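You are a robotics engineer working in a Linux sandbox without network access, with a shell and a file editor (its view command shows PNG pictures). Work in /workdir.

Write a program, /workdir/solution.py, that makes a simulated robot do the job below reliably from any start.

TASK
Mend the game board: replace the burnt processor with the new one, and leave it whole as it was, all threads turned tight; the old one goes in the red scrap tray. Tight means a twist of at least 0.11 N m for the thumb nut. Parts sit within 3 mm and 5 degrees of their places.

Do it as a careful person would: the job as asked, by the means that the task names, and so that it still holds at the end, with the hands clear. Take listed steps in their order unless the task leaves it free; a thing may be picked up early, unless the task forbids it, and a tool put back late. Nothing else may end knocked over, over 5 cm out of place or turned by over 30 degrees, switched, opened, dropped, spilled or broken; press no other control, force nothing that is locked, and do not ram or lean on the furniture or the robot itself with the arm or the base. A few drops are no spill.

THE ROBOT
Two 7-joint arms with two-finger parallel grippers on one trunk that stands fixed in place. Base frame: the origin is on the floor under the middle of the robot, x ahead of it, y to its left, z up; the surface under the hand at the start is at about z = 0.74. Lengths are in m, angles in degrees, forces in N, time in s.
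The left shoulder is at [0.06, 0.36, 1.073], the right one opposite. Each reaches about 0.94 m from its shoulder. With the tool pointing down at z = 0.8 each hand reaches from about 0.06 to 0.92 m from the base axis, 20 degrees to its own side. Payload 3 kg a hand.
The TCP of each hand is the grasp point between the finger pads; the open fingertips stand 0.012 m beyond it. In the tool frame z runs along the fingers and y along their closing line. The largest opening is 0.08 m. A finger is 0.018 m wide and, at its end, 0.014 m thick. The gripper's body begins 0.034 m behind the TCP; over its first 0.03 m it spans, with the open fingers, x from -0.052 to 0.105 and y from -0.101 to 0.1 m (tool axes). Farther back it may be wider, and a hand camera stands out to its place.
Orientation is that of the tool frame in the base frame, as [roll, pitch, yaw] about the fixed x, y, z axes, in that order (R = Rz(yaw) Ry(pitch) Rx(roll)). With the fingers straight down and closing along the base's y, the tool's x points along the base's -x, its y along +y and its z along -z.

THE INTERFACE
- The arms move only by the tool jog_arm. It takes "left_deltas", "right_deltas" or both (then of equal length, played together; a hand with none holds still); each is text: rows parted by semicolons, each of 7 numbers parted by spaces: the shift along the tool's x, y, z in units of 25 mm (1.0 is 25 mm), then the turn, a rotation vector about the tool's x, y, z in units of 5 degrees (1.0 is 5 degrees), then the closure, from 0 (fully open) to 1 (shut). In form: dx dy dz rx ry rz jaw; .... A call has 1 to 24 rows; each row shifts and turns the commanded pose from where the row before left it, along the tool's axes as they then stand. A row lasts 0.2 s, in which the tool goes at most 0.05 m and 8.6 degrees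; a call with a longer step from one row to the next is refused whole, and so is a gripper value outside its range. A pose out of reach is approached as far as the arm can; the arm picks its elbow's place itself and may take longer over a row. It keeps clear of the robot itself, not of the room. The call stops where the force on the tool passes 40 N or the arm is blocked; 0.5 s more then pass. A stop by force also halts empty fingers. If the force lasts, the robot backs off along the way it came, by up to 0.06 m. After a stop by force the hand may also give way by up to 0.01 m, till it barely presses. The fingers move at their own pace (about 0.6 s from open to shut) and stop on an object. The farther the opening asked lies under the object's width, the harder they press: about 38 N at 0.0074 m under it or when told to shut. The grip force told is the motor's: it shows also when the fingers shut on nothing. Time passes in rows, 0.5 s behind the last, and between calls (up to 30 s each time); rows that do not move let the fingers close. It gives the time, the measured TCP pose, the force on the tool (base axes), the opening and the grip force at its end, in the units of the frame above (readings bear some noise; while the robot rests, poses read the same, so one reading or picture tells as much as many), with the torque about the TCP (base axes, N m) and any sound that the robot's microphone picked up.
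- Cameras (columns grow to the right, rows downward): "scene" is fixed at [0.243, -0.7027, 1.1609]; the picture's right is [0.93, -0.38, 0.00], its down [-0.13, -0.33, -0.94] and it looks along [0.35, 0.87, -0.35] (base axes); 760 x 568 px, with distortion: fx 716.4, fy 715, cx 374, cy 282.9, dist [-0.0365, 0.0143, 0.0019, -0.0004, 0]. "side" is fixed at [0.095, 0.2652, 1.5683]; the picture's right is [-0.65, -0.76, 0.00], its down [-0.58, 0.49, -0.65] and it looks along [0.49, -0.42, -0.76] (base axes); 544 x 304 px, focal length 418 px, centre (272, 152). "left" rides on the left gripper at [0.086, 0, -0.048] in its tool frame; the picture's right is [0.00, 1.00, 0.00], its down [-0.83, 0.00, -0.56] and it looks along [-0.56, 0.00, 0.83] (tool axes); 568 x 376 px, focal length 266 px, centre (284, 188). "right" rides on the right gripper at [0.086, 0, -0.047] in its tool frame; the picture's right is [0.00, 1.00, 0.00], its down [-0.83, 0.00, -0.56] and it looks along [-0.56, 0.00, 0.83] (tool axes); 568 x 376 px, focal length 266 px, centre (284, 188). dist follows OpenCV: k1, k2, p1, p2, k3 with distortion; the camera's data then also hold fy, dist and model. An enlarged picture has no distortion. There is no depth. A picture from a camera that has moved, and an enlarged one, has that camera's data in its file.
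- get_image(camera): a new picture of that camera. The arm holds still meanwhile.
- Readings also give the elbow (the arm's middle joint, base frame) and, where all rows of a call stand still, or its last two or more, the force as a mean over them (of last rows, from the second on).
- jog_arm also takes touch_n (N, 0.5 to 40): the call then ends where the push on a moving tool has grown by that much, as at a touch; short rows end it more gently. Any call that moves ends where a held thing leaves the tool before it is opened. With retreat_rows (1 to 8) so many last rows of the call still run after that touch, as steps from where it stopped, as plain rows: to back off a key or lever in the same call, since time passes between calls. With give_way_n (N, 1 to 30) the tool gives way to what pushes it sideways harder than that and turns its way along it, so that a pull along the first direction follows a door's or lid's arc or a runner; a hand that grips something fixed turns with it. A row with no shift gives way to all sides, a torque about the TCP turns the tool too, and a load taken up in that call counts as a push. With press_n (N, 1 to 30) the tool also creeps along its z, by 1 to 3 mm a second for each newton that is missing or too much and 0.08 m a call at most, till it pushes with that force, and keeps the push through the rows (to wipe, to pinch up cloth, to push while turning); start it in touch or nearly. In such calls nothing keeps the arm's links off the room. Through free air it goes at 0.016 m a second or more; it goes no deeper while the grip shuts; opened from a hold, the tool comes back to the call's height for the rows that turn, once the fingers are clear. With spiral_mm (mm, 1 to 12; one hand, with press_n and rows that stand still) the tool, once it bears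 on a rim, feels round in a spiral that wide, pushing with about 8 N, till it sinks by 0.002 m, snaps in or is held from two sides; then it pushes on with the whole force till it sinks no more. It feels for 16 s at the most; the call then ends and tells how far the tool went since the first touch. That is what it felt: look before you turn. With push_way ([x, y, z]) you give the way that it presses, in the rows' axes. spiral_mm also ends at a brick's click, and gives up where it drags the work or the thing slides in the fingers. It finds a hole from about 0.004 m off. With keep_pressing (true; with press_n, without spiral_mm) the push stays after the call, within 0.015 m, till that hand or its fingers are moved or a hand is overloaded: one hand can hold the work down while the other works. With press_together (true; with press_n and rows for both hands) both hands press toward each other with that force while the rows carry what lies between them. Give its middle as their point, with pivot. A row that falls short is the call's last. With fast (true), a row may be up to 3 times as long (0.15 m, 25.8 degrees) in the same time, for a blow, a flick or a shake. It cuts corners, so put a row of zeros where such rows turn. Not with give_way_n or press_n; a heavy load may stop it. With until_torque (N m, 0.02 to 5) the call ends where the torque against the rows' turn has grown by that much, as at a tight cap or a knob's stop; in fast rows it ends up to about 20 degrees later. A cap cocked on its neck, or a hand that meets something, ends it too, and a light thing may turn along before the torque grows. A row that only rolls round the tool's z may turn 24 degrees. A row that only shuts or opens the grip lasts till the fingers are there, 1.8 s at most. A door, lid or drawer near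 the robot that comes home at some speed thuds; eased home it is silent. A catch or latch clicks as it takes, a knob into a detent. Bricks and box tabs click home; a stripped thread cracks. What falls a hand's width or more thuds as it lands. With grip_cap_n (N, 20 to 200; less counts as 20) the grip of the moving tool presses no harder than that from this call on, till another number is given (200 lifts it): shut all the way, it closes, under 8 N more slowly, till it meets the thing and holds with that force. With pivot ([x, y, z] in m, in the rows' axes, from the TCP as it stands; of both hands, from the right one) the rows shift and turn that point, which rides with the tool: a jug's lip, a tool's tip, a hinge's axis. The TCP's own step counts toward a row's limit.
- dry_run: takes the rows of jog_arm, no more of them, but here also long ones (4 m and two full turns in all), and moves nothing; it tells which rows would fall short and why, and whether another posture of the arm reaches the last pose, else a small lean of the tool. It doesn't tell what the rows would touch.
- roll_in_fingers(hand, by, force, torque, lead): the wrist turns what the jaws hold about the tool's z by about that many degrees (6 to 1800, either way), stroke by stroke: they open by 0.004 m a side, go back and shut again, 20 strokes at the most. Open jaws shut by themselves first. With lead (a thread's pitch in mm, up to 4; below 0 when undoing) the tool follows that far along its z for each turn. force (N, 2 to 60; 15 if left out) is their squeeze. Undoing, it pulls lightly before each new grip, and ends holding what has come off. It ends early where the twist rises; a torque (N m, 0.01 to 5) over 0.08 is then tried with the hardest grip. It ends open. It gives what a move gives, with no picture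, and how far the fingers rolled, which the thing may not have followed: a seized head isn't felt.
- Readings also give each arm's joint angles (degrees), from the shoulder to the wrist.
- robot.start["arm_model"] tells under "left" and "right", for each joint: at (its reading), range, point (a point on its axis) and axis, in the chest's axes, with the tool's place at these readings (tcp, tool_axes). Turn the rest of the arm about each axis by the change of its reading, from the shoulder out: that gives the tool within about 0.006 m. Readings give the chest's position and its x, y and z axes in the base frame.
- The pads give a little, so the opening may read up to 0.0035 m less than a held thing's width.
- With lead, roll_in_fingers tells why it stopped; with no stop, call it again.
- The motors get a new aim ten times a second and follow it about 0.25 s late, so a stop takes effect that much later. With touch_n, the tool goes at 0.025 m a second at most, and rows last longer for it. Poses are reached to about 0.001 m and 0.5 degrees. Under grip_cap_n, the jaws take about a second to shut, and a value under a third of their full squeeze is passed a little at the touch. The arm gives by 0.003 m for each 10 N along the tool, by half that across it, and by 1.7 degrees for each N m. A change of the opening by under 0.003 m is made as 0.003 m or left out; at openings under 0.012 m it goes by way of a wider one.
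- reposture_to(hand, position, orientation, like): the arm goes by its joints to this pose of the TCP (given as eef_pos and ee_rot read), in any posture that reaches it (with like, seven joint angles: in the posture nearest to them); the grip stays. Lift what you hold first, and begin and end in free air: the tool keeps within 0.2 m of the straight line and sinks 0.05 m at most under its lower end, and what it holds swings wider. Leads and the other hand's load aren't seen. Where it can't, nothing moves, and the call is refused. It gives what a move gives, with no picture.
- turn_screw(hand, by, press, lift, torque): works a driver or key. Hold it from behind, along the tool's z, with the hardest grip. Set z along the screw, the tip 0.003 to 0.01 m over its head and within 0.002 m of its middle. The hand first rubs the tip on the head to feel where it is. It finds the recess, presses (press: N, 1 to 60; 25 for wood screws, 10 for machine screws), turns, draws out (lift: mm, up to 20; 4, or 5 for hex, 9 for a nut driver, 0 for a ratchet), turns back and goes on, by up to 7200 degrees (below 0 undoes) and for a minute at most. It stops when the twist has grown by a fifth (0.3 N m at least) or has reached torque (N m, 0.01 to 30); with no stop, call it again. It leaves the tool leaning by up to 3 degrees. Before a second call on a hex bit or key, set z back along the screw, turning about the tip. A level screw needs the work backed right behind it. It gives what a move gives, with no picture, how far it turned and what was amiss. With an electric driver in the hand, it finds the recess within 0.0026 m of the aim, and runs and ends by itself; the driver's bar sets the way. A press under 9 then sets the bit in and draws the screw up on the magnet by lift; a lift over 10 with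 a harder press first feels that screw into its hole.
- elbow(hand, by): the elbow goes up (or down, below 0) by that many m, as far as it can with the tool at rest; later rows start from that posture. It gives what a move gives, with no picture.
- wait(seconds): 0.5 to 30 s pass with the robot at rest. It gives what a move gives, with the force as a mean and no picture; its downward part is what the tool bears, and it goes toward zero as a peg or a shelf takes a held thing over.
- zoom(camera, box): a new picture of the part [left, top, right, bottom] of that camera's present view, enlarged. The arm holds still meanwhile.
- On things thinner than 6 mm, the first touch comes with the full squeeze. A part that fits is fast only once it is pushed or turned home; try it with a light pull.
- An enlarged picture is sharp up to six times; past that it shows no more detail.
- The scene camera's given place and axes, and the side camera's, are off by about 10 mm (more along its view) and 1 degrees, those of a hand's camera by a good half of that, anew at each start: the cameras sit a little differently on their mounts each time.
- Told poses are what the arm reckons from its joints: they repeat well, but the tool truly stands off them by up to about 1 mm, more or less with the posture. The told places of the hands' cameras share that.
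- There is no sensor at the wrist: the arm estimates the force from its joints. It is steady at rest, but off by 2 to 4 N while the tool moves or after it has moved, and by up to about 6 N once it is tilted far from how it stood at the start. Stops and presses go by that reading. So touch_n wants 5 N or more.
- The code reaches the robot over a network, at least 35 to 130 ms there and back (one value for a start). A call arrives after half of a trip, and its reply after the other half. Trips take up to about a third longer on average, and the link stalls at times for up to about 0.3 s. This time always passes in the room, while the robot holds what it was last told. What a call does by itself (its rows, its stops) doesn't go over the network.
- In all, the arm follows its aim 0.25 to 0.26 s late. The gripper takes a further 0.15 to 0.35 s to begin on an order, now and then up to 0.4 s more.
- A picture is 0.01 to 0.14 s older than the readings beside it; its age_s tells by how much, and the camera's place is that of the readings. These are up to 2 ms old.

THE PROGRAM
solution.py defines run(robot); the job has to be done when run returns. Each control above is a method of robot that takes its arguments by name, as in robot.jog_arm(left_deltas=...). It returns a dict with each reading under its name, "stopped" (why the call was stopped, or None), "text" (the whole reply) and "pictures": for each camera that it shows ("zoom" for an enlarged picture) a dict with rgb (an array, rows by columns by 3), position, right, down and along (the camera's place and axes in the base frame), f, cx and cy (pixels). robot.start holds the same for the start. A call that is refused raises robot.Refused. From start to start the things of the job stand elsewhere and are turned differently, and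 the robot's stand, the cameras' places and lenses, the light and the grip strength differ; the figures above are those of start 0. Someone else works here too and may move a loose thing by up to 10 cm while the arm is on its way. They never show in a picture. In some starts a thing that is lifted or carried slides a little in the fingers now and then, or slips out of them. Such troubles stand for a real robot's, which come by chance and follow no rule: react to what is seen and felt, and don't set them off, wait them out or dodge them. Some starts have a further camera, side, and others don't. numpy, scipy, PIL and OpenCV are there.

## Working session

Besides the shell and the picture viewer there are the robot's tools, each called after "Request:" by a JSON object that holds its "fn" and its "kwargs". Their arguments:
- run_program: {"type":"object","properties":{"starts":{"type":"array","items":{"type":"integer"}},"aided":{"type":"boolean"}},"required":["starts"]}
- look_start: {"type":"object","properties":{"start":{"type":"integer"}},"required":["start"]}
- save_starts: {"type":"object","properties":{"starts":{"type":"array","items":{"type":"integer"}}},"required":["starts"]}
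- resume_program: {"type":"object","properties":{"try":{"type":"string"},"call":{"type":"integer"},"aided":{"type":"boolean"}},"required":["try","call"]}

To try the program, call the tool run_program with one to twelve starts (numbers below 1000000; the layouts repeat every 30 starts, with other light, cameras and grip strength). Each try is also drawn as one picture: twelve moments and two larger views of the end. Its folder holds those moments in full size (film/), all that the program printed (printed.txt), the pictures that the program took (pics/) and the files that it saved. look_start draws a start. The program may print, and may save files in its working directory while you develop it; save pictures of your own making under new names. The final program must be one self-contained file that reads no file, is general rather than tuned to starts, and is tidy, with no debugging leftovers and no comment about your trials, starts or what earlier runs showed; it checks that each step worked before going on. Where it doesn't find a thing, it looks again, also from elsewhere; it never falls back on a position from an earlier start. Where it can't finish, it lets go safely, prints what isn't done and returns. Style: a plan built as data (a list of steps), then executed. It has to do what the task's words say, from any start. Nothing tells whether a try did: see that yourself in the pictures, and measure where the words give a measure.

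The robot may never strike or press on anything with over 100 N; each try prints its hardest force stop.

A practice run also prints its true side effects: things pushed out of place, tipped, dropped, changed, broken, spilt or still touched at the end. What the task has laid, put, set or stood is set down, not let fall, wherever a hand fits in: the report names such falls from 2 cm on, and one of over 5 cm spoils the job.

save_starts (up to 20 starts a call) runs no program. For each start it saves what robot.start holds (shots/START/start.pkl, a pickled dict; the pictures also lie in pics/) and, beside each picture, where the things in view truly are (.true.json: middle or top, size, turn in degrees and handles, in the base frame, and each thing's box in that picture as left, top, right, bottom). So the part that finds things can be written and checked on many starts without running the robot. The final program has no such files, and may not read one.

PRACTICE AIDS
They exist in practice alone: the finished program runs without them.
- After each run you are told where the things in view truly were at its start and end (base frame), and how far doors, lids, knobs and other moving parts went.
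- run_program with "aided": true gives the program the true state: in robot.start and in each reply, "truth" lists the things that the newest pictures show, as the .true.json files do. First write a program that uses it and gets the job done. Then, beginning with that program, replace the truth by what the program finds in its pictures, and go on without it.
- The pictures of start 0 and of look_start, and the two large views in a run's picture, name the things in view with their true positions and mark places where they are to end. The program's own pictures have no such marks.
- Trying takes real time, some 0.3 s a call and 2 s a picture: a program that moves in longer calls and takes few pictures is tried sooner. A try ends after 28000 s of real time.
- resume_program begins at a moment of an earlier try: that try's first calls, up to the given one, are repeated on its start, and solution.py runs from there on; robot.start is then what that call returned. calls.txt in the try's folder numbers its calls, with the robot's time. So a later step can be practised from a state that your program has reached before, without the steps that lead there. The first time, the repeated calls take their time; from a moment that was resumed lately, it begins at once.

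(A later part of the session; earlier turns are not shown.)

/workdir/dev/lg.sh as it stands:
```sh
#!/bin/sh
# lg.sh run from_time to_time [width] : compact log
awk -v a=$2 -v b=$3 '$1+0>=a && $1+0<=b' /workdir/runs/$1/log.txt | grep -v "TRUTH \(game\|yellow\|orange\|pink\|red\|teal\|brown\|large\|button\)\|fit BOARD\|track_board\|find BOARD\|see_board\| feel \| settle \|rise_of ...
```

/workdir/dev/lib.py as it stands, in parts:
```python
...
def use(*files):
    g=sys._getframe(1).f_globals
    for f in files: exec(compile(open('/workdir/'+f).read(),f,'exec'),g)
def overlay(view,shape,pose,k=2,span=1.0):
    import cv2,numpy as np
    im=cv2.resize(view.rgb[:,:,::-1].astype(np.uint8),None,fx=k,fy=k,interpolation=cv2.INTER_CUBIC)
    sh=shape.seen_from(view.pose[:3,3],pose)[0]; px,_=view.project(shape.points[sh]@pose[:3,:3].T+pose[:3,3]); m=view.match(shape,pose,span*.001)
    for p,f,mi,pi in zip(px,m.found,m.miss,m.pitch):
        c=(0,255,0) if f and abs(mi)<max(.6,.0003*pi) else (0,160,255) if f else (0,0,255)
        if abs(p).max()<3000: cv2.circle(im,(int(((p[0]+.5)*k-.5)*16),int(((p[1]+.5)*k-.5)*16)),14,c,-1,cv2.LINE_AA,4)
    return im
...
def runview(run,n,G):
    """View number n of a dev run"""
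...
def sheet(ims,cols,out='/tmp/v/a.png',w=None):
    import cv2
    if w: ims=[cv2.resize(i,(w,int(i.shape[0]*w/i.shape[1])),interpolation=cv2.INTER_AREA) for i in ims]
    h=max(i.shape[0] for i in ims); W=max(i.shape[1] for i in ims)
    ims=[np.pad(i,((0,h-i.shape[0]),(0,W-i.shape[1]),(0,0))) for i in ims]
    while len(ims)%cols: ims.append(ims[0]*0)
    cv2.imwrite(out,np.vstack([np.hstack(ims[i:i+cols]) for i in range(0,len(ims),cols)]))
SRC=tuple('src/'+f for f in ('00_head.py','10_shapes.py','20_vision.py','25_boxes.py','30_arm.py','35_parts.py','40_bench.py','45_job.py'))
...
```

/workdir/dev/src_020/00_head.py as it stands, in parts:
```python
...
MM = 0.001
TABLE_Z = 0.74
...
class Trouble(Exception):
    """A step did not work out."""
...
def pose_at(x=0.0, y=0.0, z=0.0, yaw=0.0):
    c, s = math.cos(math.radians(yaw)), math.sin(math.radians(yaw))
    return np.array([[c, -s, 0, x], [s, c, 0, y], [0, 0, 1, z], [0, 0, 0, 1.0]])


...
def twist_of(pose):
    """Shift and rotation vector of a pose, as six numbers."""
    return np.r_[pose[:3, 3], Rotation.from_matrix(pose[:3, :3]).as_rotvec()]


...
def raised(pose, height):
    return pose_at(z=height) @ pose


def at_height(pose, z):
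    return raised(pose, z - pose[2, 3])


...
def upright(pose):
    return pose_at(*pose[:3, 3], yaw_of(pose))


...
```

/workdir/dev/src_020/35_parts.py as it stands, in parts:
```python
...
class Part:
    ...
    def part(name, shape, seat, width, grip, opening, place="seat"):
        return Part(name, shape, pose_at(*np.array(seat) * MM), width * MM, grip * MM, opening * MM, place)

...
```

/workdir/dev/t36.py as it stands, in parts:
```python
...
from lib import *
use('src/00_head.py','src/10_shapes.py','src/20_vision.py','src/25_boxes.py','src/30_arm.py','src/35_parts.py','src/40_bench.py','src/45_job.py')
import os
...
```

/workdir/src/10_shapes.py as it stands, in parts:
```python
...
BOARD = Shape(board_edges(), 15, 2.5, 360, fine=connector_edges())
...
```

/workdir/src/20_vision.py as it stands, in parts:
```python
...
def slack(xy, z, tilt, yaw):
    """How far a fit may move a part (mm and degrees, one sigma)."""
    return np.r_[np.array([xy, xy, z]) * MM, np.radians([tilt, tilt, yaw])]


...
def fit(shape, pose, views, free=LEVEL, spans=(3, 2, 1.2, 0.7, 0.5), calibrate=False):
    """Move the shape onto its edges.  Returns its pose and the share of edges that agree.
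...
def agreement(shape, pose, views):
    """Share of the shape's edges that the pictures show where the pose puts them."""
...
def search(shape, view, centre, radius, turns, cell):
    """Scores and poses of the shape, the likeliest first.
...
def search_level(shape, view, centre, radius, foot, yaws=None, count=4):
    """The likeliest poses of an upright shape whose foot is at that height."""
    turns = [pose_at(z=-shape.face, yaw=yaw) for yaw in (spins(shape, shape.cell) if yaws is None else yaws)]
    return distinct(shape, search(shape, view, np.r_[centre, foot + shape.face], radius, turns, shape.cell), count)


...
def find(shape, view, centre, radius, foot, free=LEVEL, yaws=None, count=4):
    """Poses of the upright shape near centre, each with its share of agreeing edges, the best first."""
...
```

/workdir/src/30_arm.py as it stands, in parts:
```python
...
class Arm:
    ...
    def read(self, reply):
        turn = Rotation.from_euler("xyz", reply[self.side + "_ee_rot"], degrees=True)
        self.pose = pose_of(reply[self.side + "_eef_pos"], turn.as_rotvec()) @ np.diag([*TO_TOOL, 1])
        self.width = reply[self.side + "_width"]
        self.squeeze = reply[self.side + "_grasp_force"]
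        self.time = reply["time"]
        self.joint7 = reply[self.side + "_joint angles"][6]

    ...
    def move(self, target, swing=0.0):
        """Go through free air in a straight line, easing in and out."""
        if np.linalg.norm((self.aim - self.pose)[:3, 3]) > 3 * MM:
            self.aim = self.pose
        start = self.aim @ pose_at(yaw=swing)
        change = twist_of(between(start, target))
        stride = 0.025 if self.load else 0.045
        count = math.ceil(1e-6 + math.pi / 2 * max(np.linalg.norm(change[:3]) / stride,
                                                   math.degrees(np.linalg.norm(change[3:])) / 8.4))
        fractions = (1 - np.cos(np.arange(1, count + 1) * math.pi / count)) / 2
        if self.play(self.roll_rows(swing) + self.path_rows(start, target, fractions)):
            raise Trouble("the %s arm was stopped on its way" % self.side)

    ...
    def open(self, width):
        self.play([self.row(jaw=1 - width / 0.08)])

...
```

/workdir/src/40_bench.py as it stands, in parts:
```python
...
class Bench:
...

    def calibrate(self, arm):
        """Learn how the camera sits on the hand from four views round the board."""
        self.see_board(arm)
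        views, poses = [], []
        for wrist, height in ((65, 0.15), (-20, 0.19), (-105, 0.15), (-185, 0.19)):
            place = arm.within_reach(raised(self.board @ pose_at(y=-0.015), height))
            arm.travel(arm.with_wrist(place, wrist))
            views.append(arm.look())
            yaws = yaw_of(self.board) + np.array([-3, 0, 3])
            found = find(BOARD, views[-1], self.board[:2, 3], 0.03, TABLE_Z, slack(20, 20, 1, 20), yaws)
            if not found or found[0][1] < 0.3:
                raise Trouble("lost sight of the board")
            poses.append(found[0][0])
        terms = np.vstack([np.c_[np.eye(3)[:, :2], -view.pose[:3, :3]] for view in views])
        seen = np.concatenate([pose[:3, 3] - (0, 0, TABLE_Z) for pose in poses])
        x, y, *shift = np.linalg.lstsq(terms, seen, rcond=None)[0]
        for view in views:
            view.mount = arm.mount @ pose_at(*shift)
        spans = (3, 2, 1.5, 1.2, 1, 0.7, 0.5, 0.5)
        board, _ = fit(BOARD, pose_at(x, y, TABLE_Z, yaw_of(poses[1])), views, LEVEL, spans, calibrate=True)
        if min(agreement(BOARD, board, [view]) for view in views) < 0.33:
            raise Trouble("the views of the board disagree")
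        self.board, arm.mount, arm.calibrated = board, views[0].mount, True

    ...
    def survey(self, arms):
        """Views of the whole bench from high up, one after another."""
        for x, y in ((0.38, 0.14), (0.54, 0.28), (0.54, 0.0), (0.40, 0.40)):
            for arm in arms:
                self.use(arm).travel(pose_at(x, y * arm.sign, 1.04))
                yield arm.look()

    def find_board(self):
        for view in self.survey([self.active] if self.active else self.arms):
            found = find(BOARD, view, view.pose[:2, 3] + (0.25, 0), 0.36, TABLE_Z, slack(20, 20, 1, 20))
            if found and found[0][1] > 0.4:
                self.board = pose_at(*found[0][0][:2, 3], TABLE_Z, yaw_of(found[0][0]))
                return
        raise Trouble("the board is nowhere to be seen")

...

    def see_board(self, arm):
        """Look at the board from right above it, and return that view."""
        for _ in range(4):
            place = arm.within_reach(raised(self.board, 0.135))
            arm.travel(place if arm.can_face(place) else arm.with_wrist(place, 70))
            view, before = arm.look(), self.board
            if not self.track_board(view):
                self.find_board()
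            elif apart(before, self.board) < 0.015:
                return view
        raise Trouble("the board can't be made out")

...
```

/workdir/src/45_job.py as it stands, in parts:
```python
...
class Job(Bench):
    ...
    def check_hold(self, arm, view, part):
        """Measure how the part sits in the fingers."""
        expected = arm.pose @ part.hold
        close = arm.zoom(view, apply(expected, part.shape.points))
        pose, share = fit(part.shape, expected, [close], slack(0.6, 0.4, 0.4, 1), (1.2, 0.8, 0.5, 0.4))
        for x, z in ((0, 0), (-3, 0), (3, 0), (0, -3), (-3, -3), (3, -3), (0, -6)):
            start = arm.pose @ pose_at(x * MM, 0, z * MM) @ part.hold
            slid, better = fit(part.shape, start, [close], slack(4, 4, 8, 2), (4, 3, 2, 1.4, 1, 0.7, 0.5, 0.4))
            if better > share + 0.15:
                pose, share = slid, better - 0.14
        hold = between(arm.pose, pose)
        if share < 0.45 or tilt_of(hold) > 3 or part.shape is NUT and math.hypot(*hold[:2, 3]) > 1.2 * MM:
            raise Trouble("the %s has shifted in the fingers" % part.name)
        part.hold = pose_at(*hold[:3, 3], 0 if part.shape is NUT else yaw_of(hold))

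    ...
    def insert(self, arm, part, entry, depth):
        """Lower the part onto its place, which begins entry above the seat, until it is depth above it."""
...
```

View /tmp/v/a.png

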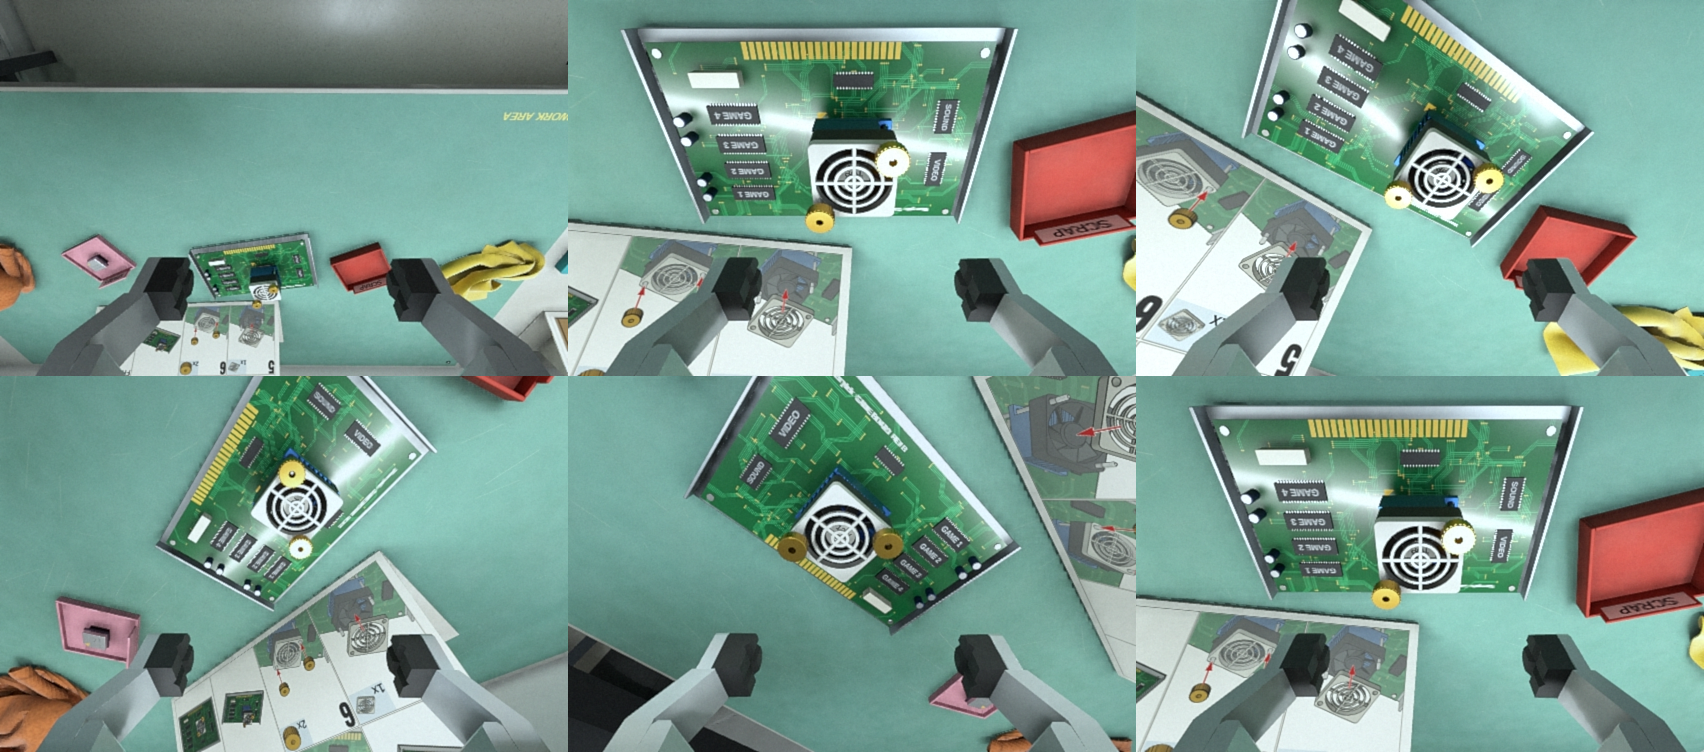

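```bash
cd /workdir; grep -h "mount \[" runs/0[12]*/log.txt | sed 's/.*mount \[//; s/\]//' | python3 -c "
import sys,numpy as np
a=np.array([[float(x) for x in l.split()] for l in sys.stdin]); a=np.unique(a.round(0),axis=0) if 0 else a
np.set_printoptions(precision=2,suppress=True); print(len(a),a.mean(0),a.std(0),a.min(0),a.max(0),sep='\n')"
grep -h "find BOARD" runs/0[12]*/log.txt | grep "0.0300" | sed 's/.*=> //' | awk '{print $6}' | tr -d ']' | sort -n | head -8 | tr '\n' ' '; echo
for r in 100 109 111; do echo "== $r"; grep -n "Trouble" runs/022_start$r/log.txt | grep -v "bring\|screw_on" | sed 's/   */ /g' | cut -c1-120; done
```

```text
126
[-0.59 -0.73 -0.05  0.04 -0.07 -0.04]
[3.66 3.64 6.69 0.34 0.29 0.19]
[ -8.64  -8.99 -14.74  -0.7   -0.91  -0.53]
[ 6.09  6.87 15.76  1.01  0.6   0.48]
        
== 100
802: 487.4 302 !! pick Trouble the hand can't get down to the heat sink
1347: 760.7 496 !! check_hold Trouble the second nut has shifted in the fingers
1348: 760.7 496 !! line_up Trouble the second nut has shifted in the fingers
1349: 760.7 496 !! insert Trouble the second nut has shifted in the fingers
1350: 760.7 496 !! mount Trouble the second nut has shifted in the fingers
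== 109
171: 140.3 75 !! feel Trouble the first nut slipped out of the hand
172: 140.3 75 !! lift Trouble the first nut slipped out of the hand
173: 140.3 75 !! unscrew Trouble the first nut slipped out of the hand
994: 506.9 332 !! pick Trouble the grip missed the heat sink
1027: 518.7 343 !! pick Trouble the heat sink is out of this arm's reach
1251: 624.0 420 !! line_up Trouble the fan guard slipped out of the hand
1252: 624.0 420 !! insert Trouble the fan guard slipped out of the hand
1253: 624.0 420 !! mount Trouble the fan guard slipped out of the hand
== 111
184: 135.1 78 !! feel Trouble the first nut slipped out of the hand
185: 135.1 78 !! set_down Trouble the first nut slipped out of the hand
186: 135.1 78 !! park Trouble the first nut slipped out of the hand
831: 423.8 275 !! pick Trouble the hand can't get down to the burnt processor
874: 443.2 289 !! feel Trouble the burnt processor slipped out of the hand
875: 443.2 289 !! lift Trouble the burnt processor slipped out of the hand
876: 443.2 289 !! pick Trouble the burnt processor slipped out of the hand
```

```bash
cd /workdir; dev/lg.sh 022_start100 478 500 170 | head -36; echo; dev/lg.sh 022_start100 742 762 170 | tail -26; echo; grep -v "TRUTH\|BOARD" runs/022_start111/log.txt | awk '$1>=414 && $1<=444' | sed 's/   */ /g; s/the commanded pose.*//' | cut -c1-190 | grep -v "feel\|settle\|board"
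```

```text
 479.8  297  . l n14  -> [352.5, 237.1, 844.2] w39.8 g0 F[-0.7, 0.7, 1.3] j7 19 
 480.5  298  . l n1  -> [352.8, 237.2, 844.3] w39.8 g0 F[-0.6, 0.7, 1.3] j7 18 
 480.5  299  spot left view299 <heat sink mat> 0.7400
 480.5  299  find SINK view299 [0.353 0.237] 0.1300 0.7400 => [[(353.5 237.2 740.0 y125.5 t0.0) 0.6091]] cpu0.3
 480.5  299  examine left view299 <heat sink mat> (353.5 237.2 740.0 y125.5 t0.0) 
 480.5  300  fit SINK [view300] (353.5 237.2 740.0 y125.5 t0.0) => (353.4 237.1 740.4 y125.4 t0.1) 0.98
 480.5  300  examine => (353.4 237.1 740.4 y125.4 t0.1)
 480.5  300  spot => (353.4 237.1 740.4 y-54.6 t0.0)
 480.5  300  see_standing => True
 480.5  300  located <heat sink mat> (353.4 237.1 740.4 y-54.6 t0.0)
 480.5  300  pick left <heat sink mat> seat
 480.5  300  plan_grasp left <heat sink mat> seat
 480.5  300  leaflet_foot (353.4 237.1 765.4 y-54.6 t0.0)
 480.5  300  leaflet_foot => (622.4 66.2 740.0 y0.0 t0.0)
 480.5  300  choose left <heat sink mat> [[1.8018 (353.4 237.1 765.4 y-54.6 t0.0) 0.0640] [2.4018 (353.4 237.1 => [(353.4 237.1 759.4 y-54.6 t0.0) 0.0640] cpu0.0
 480.5  300  plan_grasp => [(353.4 237.1 759.4 y-54.6 t0.0) 0.0640]
 483.8  301  . l n11  -> [352.9, 237.6, 840.0] w63.8 g0 F[1.0, -0.2, 2.6] j7 -34 
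 487.4  302  . l n17 {t6} -> [353.0, 237.6, 771.8] w63.8 g0 F[-0.6, -0.5, 6.6] j7 -26 STOP stopped in row 15 (left hand): the force on the tool changed by as much as was 
 487.4  302  !! pick Trouble the hand can't get down to the heat sink
 487.4  302 !! bring Trouble the hand can't get down to the heat sink
 487.4  302 recover 
 491.4  303  . l n17 {t15} -> [351.9, 237.9, 841.0] w63.8 g0 F[-3.0, 1.9, 2.7] j7 -35 
 491.4  303 bring heat sink seat
 491.4  303  locate left <heat sink mat>
 491.4  303  see_standing left <heat sink mat>
 492.2  304  . l n1  -> [352.3, 237.0, 845.6] w63.8 g0 F[-0.6, 2.0, 1.7] j7 -35 
 494.9  305  . l n11  -> [352.3, 236.9, 845.5] w63.8 g0 F[-0.6, 1.3, 2.2] j7 17 
 495.7  306  . l n1  -> [352.3, 236.9, 845.5] w63.8 g0 F[-0.6, 1.3, 2.3] j7 17 
 495.7  307  TRUTH heat sink1 [393, 281, 750] yaw -53 tilt 0
 495.7  307  spot left view307 <heat sink mat> 0.7400
 495.7  307  find SINK view307 [0.353 0.237] 0.1300 0.7400 => [[(392.1 281.5 740.0 y126.6 t0.0) 0.5667]] cpu0.3
 495.7  307  examine left view307 <heat sink mat> (392.1 281.5 740.0 y126.6 t0.0) 
 495.7  308  fit SINK [view308] (392.1 281.5 740.0 y126.6 t0.0) => (391.9 281.9 740.2 y126.9 t0.1) 0.97
 495.7  308  examine => (391.9 281.9 740.2 y126.9 t0.1)
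 495.7  308  spot => (391.9 281.9 740.2 y-53.1 t0.0)
 497.3  309  . l n3  -> [391.4, 282.5, 845.7] w63.8 g0 F[-2.4, 1.5, 2.1] j7 11 

 756.2  491  . l n6  -> [371.0, 157.0, 842.8] w15.2 g26 F[-0.4, 0.6, 1.4] j7 24 
 756.2  491  hold (0.4 -0.0 -15.9 y-45.0 t0.0)
 756.2  491  mount left <second nut hand>
 756.2  491  insert left <second nut hand> 0.0070 0.0040
 756.2  491  line_up left <second nut hand>
 759.1  492  . l n12  -> [504.9, 42.4, 842.7] w15.2 g26 F[-1.2, 0.5, 0.8] j7 43 
 759.9  493  . l n1  -> [505.0, 42.7, 834.0] w15.2 g26 F[-0.3, 0.9, 1.9] j7 44 
 760.7  494  . l n1  -> [505.0, 42.7, 834.0] w15.2 g26 F[-0.3, 0.9, 1.7] j7 44 
 760.7  495  TRUTH thumb nut2 [506, 42, 824] yaw -28 tilt 0
 760.7  495  board (509.8 69.9 740.5 y-52.7 t0.0)
 760.7  495  check_hold left view495 <second nut hand>
 760.7  496  fit NUT [view496] (505.5 42.7 818.1 y-50.9 t0.2) => (506.3 42.8 818.8 y-50.9 t0.2) 0.84
 760.7  496  fit NUT [view496] (505.5 42.7 818.1 y-50.9 t0.2) => (507.4 42.7 818.4 y-50.9 t1.6) 0.89
 760.7  496  fit NUT [view496] (502.5 43.0 818.1 y-50.9 t0.2) => (507.2 42.7 818.5 y-50.9 t1.5) 0.89
 760.7  496  fit NUT [view496] (508.4 42.3 818.1 y-50.9 t0.2) => (507.6 42.7 818.3 y-50.9 t1.8) 0.90
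 760.7  496  fit NUT [view496] (505.5 42.7 815.1 y-50.9 t0.2) => (506.4 43.0 813.4 y-50.9 t3.6) 0.35
 760.7  496  fit NUT [view496] (502.5 43.0 815.1 y-50.9 t0.2) => (501.7 42.7 815.8 y-50.9 t3.2) 0.28
 760.7  496  fit NUT [view496] (508.5 42.3 815.1 y-50.9 t0.2) => (507.8 42.7 818.2 y-50.9 t1.9) 0.89
 760.7  496  fit NUT [view496] (505.5 42.7 812.1 y-50.9 t0.2) => (507.5 41.7 812.7 y-50.9 t4.5) 0.30
 760.7  496  !! check_hold Trouble the second nut has shifted in the fingers
 760.7  496  !! line_up Trouble the second nut has shifted in the fingers
 760.7  496  !! insert Trouble the second nut has shifted in the fingers
 760.7  496  !! mount Trouble the second nut has shifted in the fingers
 760.7  496  !! bring Trouble the second nut has shifted in the fingers
 760.7  496 !! screw_on Trouble the second nut has shifted in the fingers
 760.7  496 recover 

 414.4 268 . jog_ l n1 -> [382.0, 139.0, 1040.6] w27.9 g0 F[2.2, 2.0, 0.5] M0.06 j7 30 
 414.4 269 spot_tray view269 scrap [0.549 0.135] 0.4000
 414.4 269 tray_kind view269 (558.1 117.2 740.0 y-80.7 t0.0) => scrap cpu0.0
 414.4 269 spot_tray => True
 414.4 269 locate left <burnt processor seat>
 414.4 269 see_seated left <burnt processor seat>
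 417.6 270 . jog_ l n12 -> [459.4, -137.7, 875.7] w27.9 g0 F[1.9, 1.5, 2.3] M0.04 j7 55 
 418.4 271 . jog_ l n1 -> [459.5, -137.5, 875.6] w27.9 g0 F[2.0, 1.5, 2.2] M0.06 j7 55 
 418.4 272 examine left view272 <burnt processor seat> (457.3 -136.3 757.1 y-3.0 t0.0) [0.002 0.002 0.001 0.017 0.017 0.035]
 418.4 273 fit PROCESSOR [view273] (457.3 -136.3 757.1 y-3.0 t0.0) => (457.2 -136.0 757.7 y-2.5 t0.2) 0.84
 418.4 273 examine => (457.2 -136.0 757.7 y-2.5 t0.2)
 418.4 273 see_seated => True
 418.4 273 located <burnt processor seat> (457.2 -136.0 757.1 y-2.5 t0.0)
 418.4 273 pick left <burnt processor seat> scrap
 418.4 273 plan_grasp left <burnt processor seat> scrap
 418.4 273 plan_grasp => [(457.2 -136.0 772.4 y-2.5 t0.0) 0.0400]
 420.2 274 . jog_ l n2 -> [459.1, -136.8, 840.2] w40.1 g0 F[3.2, 0.9, 1.0] M0.06 j7 57 
 423.8 275 . jog_ l n15 {'touch_n': 6} -> [459.6, -137.0, 776.9] w40.1 g0 F[0.6, 2.4, 2.6] M0.14 j7 58 STOP stopped in row 15 (left hand): the force on the tool changed by as much as was ask
 423.8 275 !! pick Trouble the hand can't get down to the burnt processor
 423.8 275 !! bring Trouble the hand can't get down to the burnt processor
 423.8 275 recover 
 427.5 276 . jog_ l n16 {'touch_n': 15} -> [459.4, -136.8, 840.8] w40.1 g0 F[1.1, 1.5, 0.1] M-0.04 j7 56 
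 427.5 276 bring burnt processor scrap
 427.5 276 locate left <burnt processor seat>
 427.5 276 see_seated left <burnt processor seat>
 428.5 277 . jog_ l n2 -> [459.7, -136.7, 875.6] w40.1 g0 F[0.9, 2.2, 0.9] M-0.17 j7 56 
 429.2 278 . jog_ l n1 -> [457.4, -136.4, 875.7] w40.1 g0 F[0.9, -0.2, -0.6] M0.12 j7 56 
 430.0 279 . jog_ l n1 -> [457.4, -136.4, 875.5] w40.1 g0 F[0.8, -0.1, -0.6] M0.12 j7 56 
 430.0 280 examine left view280 <burnt processor seat> (457.1 -136.0 757.1 y-3.0 t0.0) [0.002 0.002 0.001 0.017 0.017 0.035]
 430.0 281 fit PROCESSOR [view281] (457.1 -136.0 757.1 y-3.0 t0.0) => (457.1 -135.8 757.5 y-2.5 t0.2) 0.84
 430.0 281 examine => (457.1 -135.8 757.5 y-2.5 t0.2)
 430.0 281 see_seated => True
 430.0 281 located <burnt processor seat> (457.1 -135.8 757.1 y-2.5 t0.0)
 430.0 281 pick left <burnt processor seat> scrap
 430.0 281 plan_grasp left <burnt processor seat> scrap
 430.0 281 plan_grasp => [(457.1 -135.8 772.4 y-2.5 t0.0) 0.0400]
 431.3 282 . jog_ l n2 -> [456.8, -135.8, 840.1] w40.1 g0 F[2.3, 0.4, 2.1] M0.07 j7 57 
 434.8 283 . jog_ l n15 {'touch_n': 6} -> [457.2, -135.3, 773.0] w40.1 g0 F[0.9, 0.5, 2.0] M0.24 j7 58 
 435.5 284 . jog_ l n1 -> [457.2, -135.3, 773.0] w40.1 g0 F[1.4, 0.5, 2.1] M0.22 j7 58 
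 436.3 285 . jog_ l n1 -> [457.2, -135.3, 773.0] w40.1 g0 F[1.5, 0.6, 2.1] M0.22 j7 58 
 437.0 286 . jog_ l n1 -> [457.5, -135.2, 772.3] w40.1 g0 F[1.6, 1.6, 2.4] M0.14 j7 58 
 437.8 287 . jog_ l n1 -> [457.4, -135.7, 772.3] w40.1 g0 F[2.2, 3.2, 1.7] M0.16 j7 58 
 439.3 288 . jog_ l n1 {'grip_cap_n': 28} -> [457.1, -136.1, 772.1] w27.0 g26 F[0.0, 1.9, 1.5] M0.19 j7 58 
 439.3 288 lift left <burnt processor seat> (-0.0 0.0 -15.0 y0.0 t0.0)
 443.2 289 . jog_ l n16 {'touch_n': 9} -> [456.7, -136.4, 842.0] w21.3 g0 F[0.9, 1.9, 0.1] M0.03 j7 56 STOP stopped in row 16 (left hand): the held thing left the tool; 
 443.2 289 !! lift Trouble the burnt processor slipped out of the hand
 443.2 289 !! pick Trouble the burnt processor slipped out of the hand
 443.2 289 !! bring Trouble the burnt processor slipped out of the hand
 443.2 289 recover 
```

```bash
cd /workdir; python3 - <<'E'
import re,glob,numpy as np
S={}
for f in glob.glob('runs/0[12]*/log.txt'):
    if f[5:8]<'018': continue
    for l in open(f):
        m=re.search(r'find BOARD view(\d+) \[.*?\] (\S+) .*=> \[(.*)\] cpu',l)
        if m:
            sh=[float(x) for x in re.findall(r'\) ([\d.]+)\]',m[3])]
            S.setdefault(m[2],[]).append((sh[0] if sh else 0,sh[1] if len(sh)>1 else 0,f.split('/')[1],int(m[1])))
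for k,v in S.items():
    v.sort(); print(k,len(v),[(round(a,2),r[1:].replace('_start','s'),n) for a,b,r,n in v[:22] if r!='022_start105'],'second best',sorted(b for a,b,_,_ in v)[-3:])
E
```

```text
0.3600 40 [(0.54, '22s101', 4), (0.55, '20s14', 4), (0.56, '19s1', 6), (0.56, '19s0', 5), (0.57, '19s29', 4), (0.58, '19s5', 4), (0.58, '22s104', 4), (0.58, '19s26', 4), (0.59, '18s22', 4), (0.59, '22s109', 5), (0.6, '18s18', 6), (0.61, '20s12', 4), (0.62, '18s10', 4), (0.62, '22s100', 5), (0.63, '20s16', 5), (0.63, '22s111', 5), (0.63, '19s2', 6), (0.64, '19s9', 4), (0.64, '20s13', 5), (0.65, '19s3', 5), (0.66, '22s103', 5), (0.66, '18s25', 4)] second best [0, 0, 0]
0.1300 1105 [(0.42, '22s111', 541), (0.43, '19s28', 503), (0.44, '22s100', 390), (0.46, '19s1', 386), (0.47, '19s3', 460), (0.48, '18s10', 389), (0.48, '19s0', 479), (0.51, '18s18', 518), (0.52, '19s2', 378), (0.53, '22s111', 411), (0.53, '22s111', 470), (0.54, '18s18', 445), (0.54, '19s26', 366), (0.54, '18s18', 415), (0.54, '22s111', 383), (0.55, '22s111', 438), (0.56, '22s101', 393), (0.56, '22s109', 364), (0.56, '22s101', 459), (0.56, '22s100', 519), (0.56, '19s26', 336), (0.56, '20s16', 599)] second best [0, 0, 0]
0.0300 342 [(0.32, '22s111', 20), (0.47, '22s101', 16), (0.55, '22s100', 12), (0.55, '19s3', 191), (0.58, '18s10', 22), (0.59, '22s111', 17), (0.6, '19s26', 18), (0.6, '19s5', 18), (0.6, '20s21', 16), (0.6, '19s0', 19), (0.61, '18s18', 13), (0.61, '22s100', 23)] second best [0, 0, 0]
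```

```bash
cd /workdir; cat > dev/t55.py <<'E'
import sys; sys.path.insert(0,'/workdir/dev')
from lib import *
use(*SRC)
rows=[]
for f in sorted(glob.glob('runs/0[12]*/log.txt')):
    if f[5:8]<'018': continue
    for l in open(f):
        m=re.search(r'find BOARD view(\d+) \[(.*?)\] (\S+) .*=> \[(.*)\] cpu',l)
        if m:
            sh=[float(x) for x in re.findall(r'\) ([\d.]+)\]',m[4])]
            rows.append((m[3],sh[0] if sh else 0,f.split('/')[1],int(m[1]),np.array([float(x) for x in m[2].split()])))
for kind,n in (('0.1300',14),('0.0300',8),('0.3600',8)):
    sel=sorted([r for r in rows if r[0]==kind and (r[2]!='022_start105' or r[3]<20)],key=lambda r:r[1])[:n]
    for k,sh,run,vn,c in sel:
        v=runview(run,vn,globals()); out=[]
        for foot in ((0,) if kind=='0.1300' else (-.014,0,.014)):
            p=search_level(BOARD,v,c,float(kind),TABLE_Z+foot)
            f=find(BOARD,v,c,float(kind),TABLE_Z+foot,slack(20,20,1,20))
            out.append('%.2f/%.2f>%.2f'%(p[0][0] if p else 0,p[1][0] if len(p)>1 else 0,f[0][1] if f else 0))
        print(kind,run,vn,'%.2f'%sh,*out)
E
python3 dev/t55.py
```

```text
0.1300 022_start111 541 0.42 0.35/0.16>0.42
0.1300 019_start28 503 0.43 0.56/0.18>0.45
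0.1300 022_start100 390 0.44 0.55/0.19>0.46
0.1300 019_start1 386 0.46 0.52/0.15>0.45
0.1300 019_start3 460 0.47 0.57/0.16>0.47
0.1300 018_start10 389 0.48 0.54/0.18>0.48
0.1300 019_start0 479 0.48 0.57/0.16>0.49
0.1300 018_start18 518 0.51 0.41/0.16>0.53
0.1300 019_start2 378 0.52 0.56/0.17>0.52
0.1300 022_start111 411 0.53 0.64/0.20>0.54
0.1300 022_start111 470 0.53 0.61/0.16>0.54
0.1300 018_start18 445 0.54 0.53/0.22>0.56
0.1300 019_start26 366 0.54 0.67/0.23>0.59
0.1300 018_start18 415 0.54 0.60/0.21>0.55
0.0300 022_start105 19 0.00 0.64/0.00>0.70 0.21/0.00>0.00 0.20/0.17>0.00
0.0300 022_start111 20 0.32 0.22/0.15>0.00 0.34/0.00>0.37 0.51/0.00>0.76
0.0300 022_start101 16 0.47 0.49/0.00>0.47 0.36/0.00>0.47 0.20/0.00>0.00
0.0300 022_start100 12 0.55 0.23/0.00>0.00 0.36/0.00>0.56 0.41/0.00>0.57
0.0300 019_start3 191 0.55 0.34/0.00>0.56 0.53/0.00>0.56 0.31/0.00>0.55
0.0300 018_start10 22 0.58 0.59/0.00>0.58 0.43/0.00>0.59 0.17/0.12>0.00
0.0300 022_start111 17 0.59 0.27/0.00>0.16 0.33/0.00>0.60 0.42/0.00>0.59
0.0300 019_start26 18 0.60 0.64/0.00>0.59 0.27/0.00>0.59 0.20/0.12>0.00
0.3600 022_start101 4 0.54 0.57/0.22>0.54 0.63/0.24>0.54 0.45/0.26>0.54
0.3600 020_start14 4 0.55 0.61/0.20>0.55 0.56/0.18>0.55 0.35/0.18>0.55
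0.3600 019_start1 6 0.56 0.56/0.22>0.57 0.60/0.23>0.56 0.36/0.22>0.57
0.3600 019_start0 5 0.56 0.50/0.18>0.56 0.61/0.20>0.56 0.39/0.19>0.56
0.3600 019_start29 4 0.57 0.49/0.21>0.57 0.57/0.25>0.57 0.59/0.23>0.57
0.3600 019_start5 4 0.58 0.63/0.26>0.58 0.64/0.23>0.59 0.41/0.20>0.58
0.3600 022_start104 4 0.58 0.59/0.20>0.59 0.57/0.19>0.59 0.37/0.18>0.59
0.3600 019_start26 4 0.58 0.66/0.27>0.59 0.59/0.23>0.59 0.32/0.22>0.59
```

```bash
cd /workdir; cat > dev/t56.py <<'E'
import sys; sys.path.insert(0,'/workdir/dev')
from lib import *
use(*SRC)
ims=[]
for run,n in (('022_start111',541),('018_start18',518),('022_start100',390),('022_start101',16)):
    v=runview(run,n,globals()); c=v.tcp[:2]
    p,s=find(BOARD,v,c,.13,TABLE_Z-(.014 if n==16 else 0),slack(20,20,1,20))[0]; ims.append(overlay(v,BOARD,p,1.5))
sheet(ims,2)
E
python3 dev/t56.py
```

```text
(no output)
```

View /tmp/v/a.png

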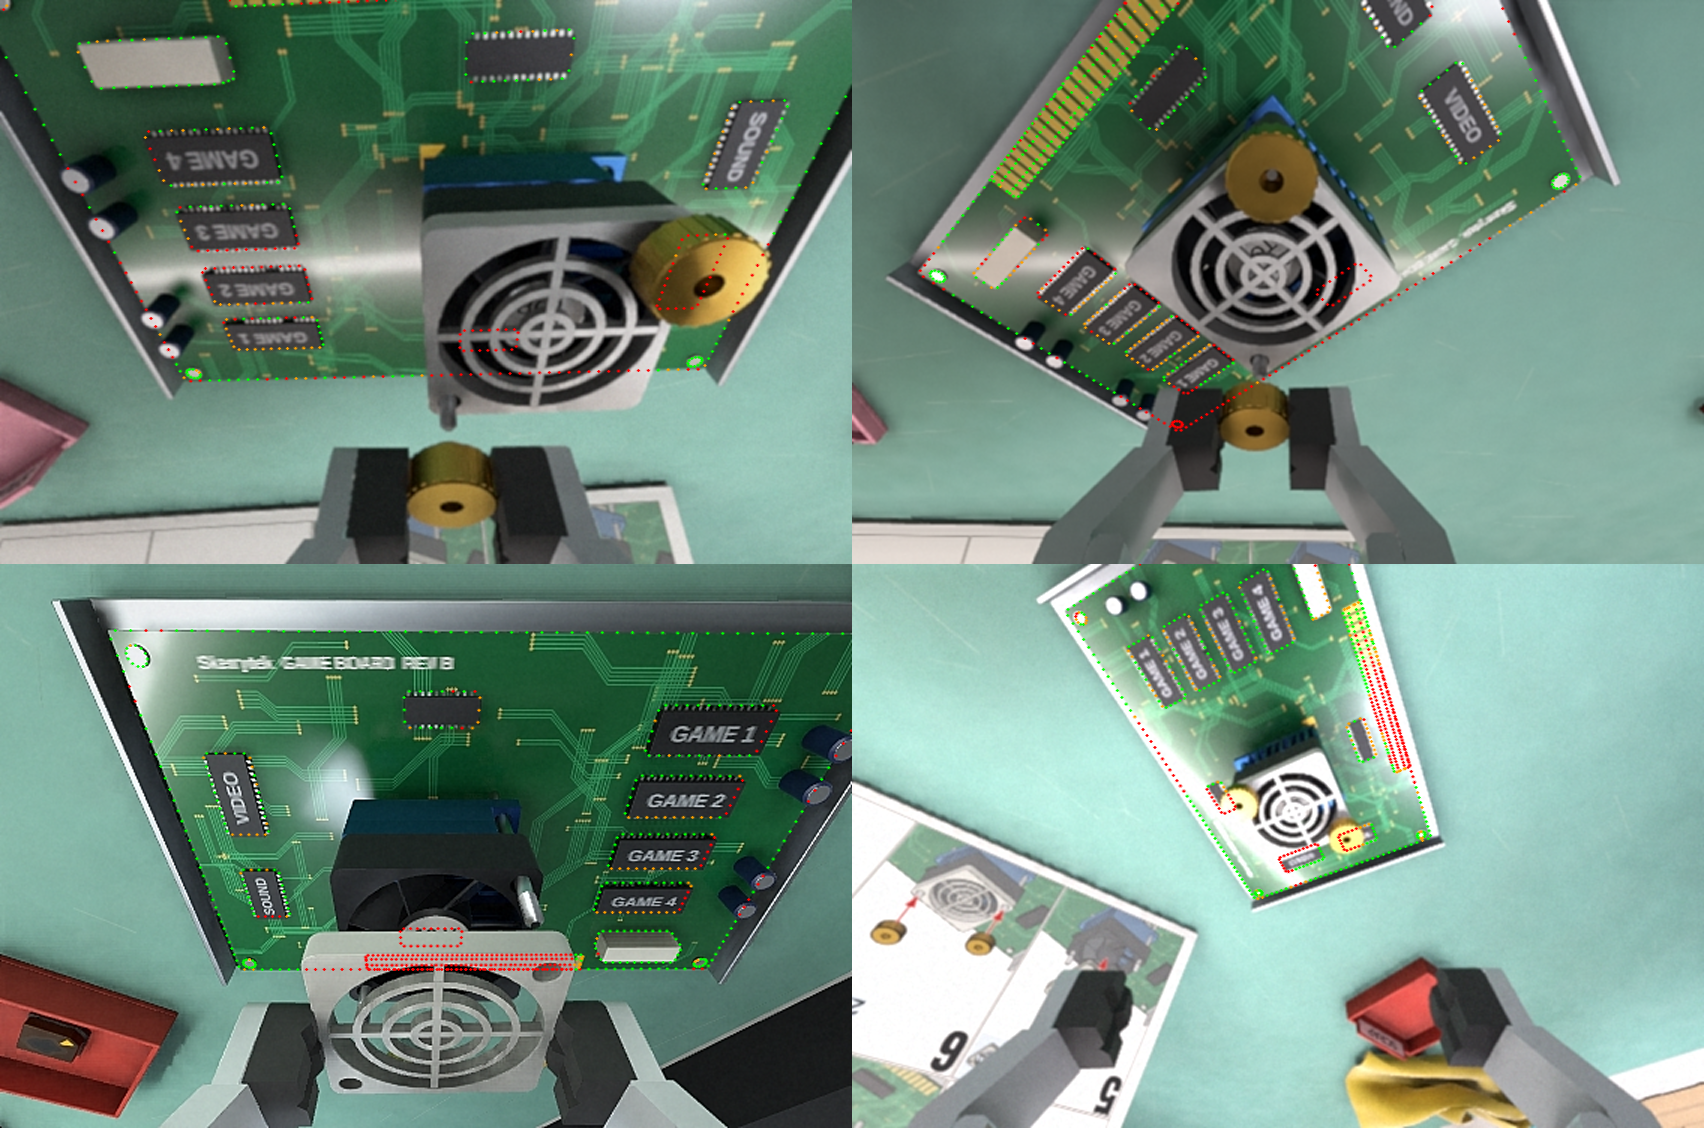

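```bash
cd /workdir; python3 - <<'E'
def sub(f,a,b):
    s=open(f).read(); assert s.count(a)==1,(f,a,s.count(a)); open(f,'w').write(s.replace(a,b))
def cut(f,a,b,new):
    s=open(f).read(); i=s.index(a); j=s.index(b,i); open(f,'w').write(s[:i]+new+s[j:])
B='src/40_bench.py'
cut(B,'    def calibrate(self, arm):','        terms = np.vstack','''    def calibrate(self, arm):
        """Learn how the camera sits on the hand from four views round the board."""
        self.see_board(arm)
        views, poses = [], []
        for wrist, height in ((65, 0.15), (-20, 0.19), (-105, 0.15), (-185, 0.19), (-145, 0.16), (-60, 0.16), (20, 0.16)):
            place = arm.within_reach(raised(self.board @ pose_at(y=-0.015), height))
            arm.travel(arm.with_wrist(place, wrist))
            view = arm.look()
            pose = self.spot_board(view, self.board[:2, 3], 0.03)
            if pose is not None:
                views.append(view)
                poses.append(pose)
            if len(views) == 4:
                break
        else:
            raise Trouble("lost sight of the board")
        shares = [agreement(BOARD, pose, [view]) for view, pose in zip(views, poses)]
''')
sub(B,'''        if min(agreement(BOARD, board, [view]) for view in views) < 0.33:
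''','''        if any(agreement(BOARD, board, [view]) < 0.65 * share for view, share in zip(views, shares)):
''')
cut(B,'    def find_board(self):','    def see_board(self, arm):','''    def spot_board(self, view, centre, radius):
        """The board's pose as the view shows it, or None.  A camera not yet calibrated leaves its height open."""
        if self.active.calibrated:
            free, feet = slack(20, 0.7, 0.15, 20), [TABLE_Z]
        else:
            free, feet = slack(20, 20, 1, 20), TABLE_Z + np.linspace(-0.02, 0.02, 5)
        found = [pair for foot in feet for pair in find(BOARD, view, centre, radius, foot, free)]
        pose, share = max(found, key=lambda pair: pair[1], default=(None, 0))
        return fit(BOARD, pose, [view], free, (0.7, 0.5))[0] if share > 0.33 else None

    def track_board(self, view, centre, radius):
        """Note where this view shows the board.  Tells whether it does."""
        pose = self.spot_board(view, centre, radius)
        if pose is not None:
            height = pose[2, 3] if self.active.calibrated else TABLE_Z
            self.board = at_height(upright(pose), np.clip(height, TABLE_Z - MM, TABLE_Z + MM))
        return pose is not None

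    def find_board(self):
        views = self.survey([self.active] if self.active else self.arms)
        if not any(self.track_board(view, view.pose[:2, 3] + (0.25, 0), 0.36) for view in views):
            raise Trouble("the board is nowhere to be seen")

''')
sub(B,'''            if not self.track_board(view):
                self.find_board()''','''            if not self.track_board(view, before[:2, 3], 0.13):
                self.find_board()''')
J='src/45_job.py'
sub(J,'''        for _ in range(4):
            before = self.board @ part.seat
''','''        for attempt in range(5):
            before = self.board @ part.seat
''')
sub(J,'''            if not self.track_board(view):
                self.see_board(arm)
''','''            if not self.track_board(view, self.board[:2, 3], 0.13) and attempt < 2:
                self.see_board(arm)
''')
sub(J,'math.hypot(*hold[:2, 3]) > 1.2 * MM','math.hypot(*hold[:2, 3]) > 1.7 * MM')
sub('src/30_arm.py','''        if np.linalg.norm((self.aim - self.pose)[:3, 3]) > 3 * MM:
            self.aim = self.pose
''','''        lag = (self.pose - self.aim)[:3, 3]
        if np.linalg.norm(lag) > 1.5 * MM:
            self.aim = pose_at(*lag) @ self.aim
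''')
E
cat > dev/t57.py <<'E'
"""replay the recorded calibrations"""
import sys; sys.path.insert(0,'/workdir/dev')
from lib import *
use(*SRC)
class A:
    calibrated=False; mount=np.eye(4)
    def travel(s,p): pass
    def within_reach(s,p): return p
    def with_wrist(s,p,w): return p
    def can_face(s,p): return True
    def look(s): return s.views.pop(0)
k,m=int(sys.argv[1]),int(sys.argv[2]); _ag=agreement
for f in sorted(glob.glob('runs/0[12]*/log.txt'))[k::m]:
    if f[5:8]<'019' or f[5:8]=='021': continue
    run=f.split('/')[1]; L=open(f).read().split('\n')
    for i,l in enumerate(L):
        if re.search(r' calibrate (left|right)$',l):
            ns=[]; old=None
            for l2 in L[i+1:]:
                mm=re.search(r'find BOARD view(\d+) \[(.*?)\] (\S+)',l2)
                if mm: ns.append((int(mm[1]),np.array([float(x) for x in mm[2].split()])))
                mm=re.search(r'mount \[(.*?)\]',l2)
                if mm: old=np.array([float(x) for x in mm[1].split()]); break
                if '!! calibrate' in l2: break
            if old is None: break
            b=Bench.__new__(Bench); a=b.active=A(); a.views=[runview(run,n,globals()) for n,_ in ns[-5:]]; vs=a.views[1:]
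            b.board=pose_at(*ns[-5][1],TABLE_Z)
            own=[]; sp=Bench.spot_board
            def spy(v,c,r):
                p=sp(b,v,c,r); own.append(_ag(BOARD,p,[v]) if p is not None else 0); return p
            b.spot_board=spy
            try:
                b.calibrate(a); new=twist_of(a.mount)*([1e3]*3+[57.3]*3)
                print(run,'d %.2f %.2f'%(abs(new-old)[:3].max(),abs(new-old)[3:].max()),'own min %.2f'%min(own),'ratio %.2f'%min(_ag(BOARD,b.board,[v])/o for v,o in zip(vs,own[1:])),flush=True)
            except Exception as e: print(run,'FAIL',repr(e),own)
E
export OMP_NUM_THREADS=1; (python3 dev/t57.py 0 2 > /tmp/a0.txt & python3 dev/t57.py 1 2 > /tmp/a1.txt; wait); cat /tmp/a0.txt /tmp/a1.txt | wc -l; grep -h FAIL /tmp/a?.txt; cat /tmp/a0.txt /tmp/a1.txt | sort -k3 -n -r | head -4;  cat /tmp/a0.txt /tmp/a1.txt | sort -k7 -n | head -3; cat /tmp/a0.txt /tmp/a1.txt | sort -k9 -n | head -3
```

```text
66
022_start110 FAIL IndexError('pop from empty list') [np.float64(0.7732732732732732), np.float64(0.8303303303303303), np.float64(0.8226351351351351), np.float64(0.6816816816816816), np.float64(0.8322368421052632)]
022_start102 d 0.05 0.01 own min 0.64 ratio 0.94
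020_start12 d 0.05 0.02 own min 0.62 ratio 0.88
019_start5 d 0.05 0.02 own min 0.70 ratio 0.89
019_start3 d 0.05 0.01 own min 0.67 ratio 0.91
022_start110 FAIL IndexError('pop from empty list') [np.float64(0.7732732732732732), np.float64(0.8303303303303303), np.float64(0.8226351351351351), np.float64(0.6816816816816816), np.float64(0.8322368421052632)]
022_start101 d 0.04 0.01 own min 0.48 ratio 0.87
019_start3 d 0.01 0.00 own min 0.56 ratio 0.87
022_start110 FAIL IndexError('pop from empty list') [np.float64(0.7732732732732732), np.float64(0.8303303303303303), np.float64(0.8226351351351351), np.float64(0.6816816816816816), np.float64(0.8322368421052632)]
019_start3 d 0.01 0.00 own min 0.56 ratio 0.87
020_start13 d 0.02 0.01 own min 0.72 ratio 0.87
```

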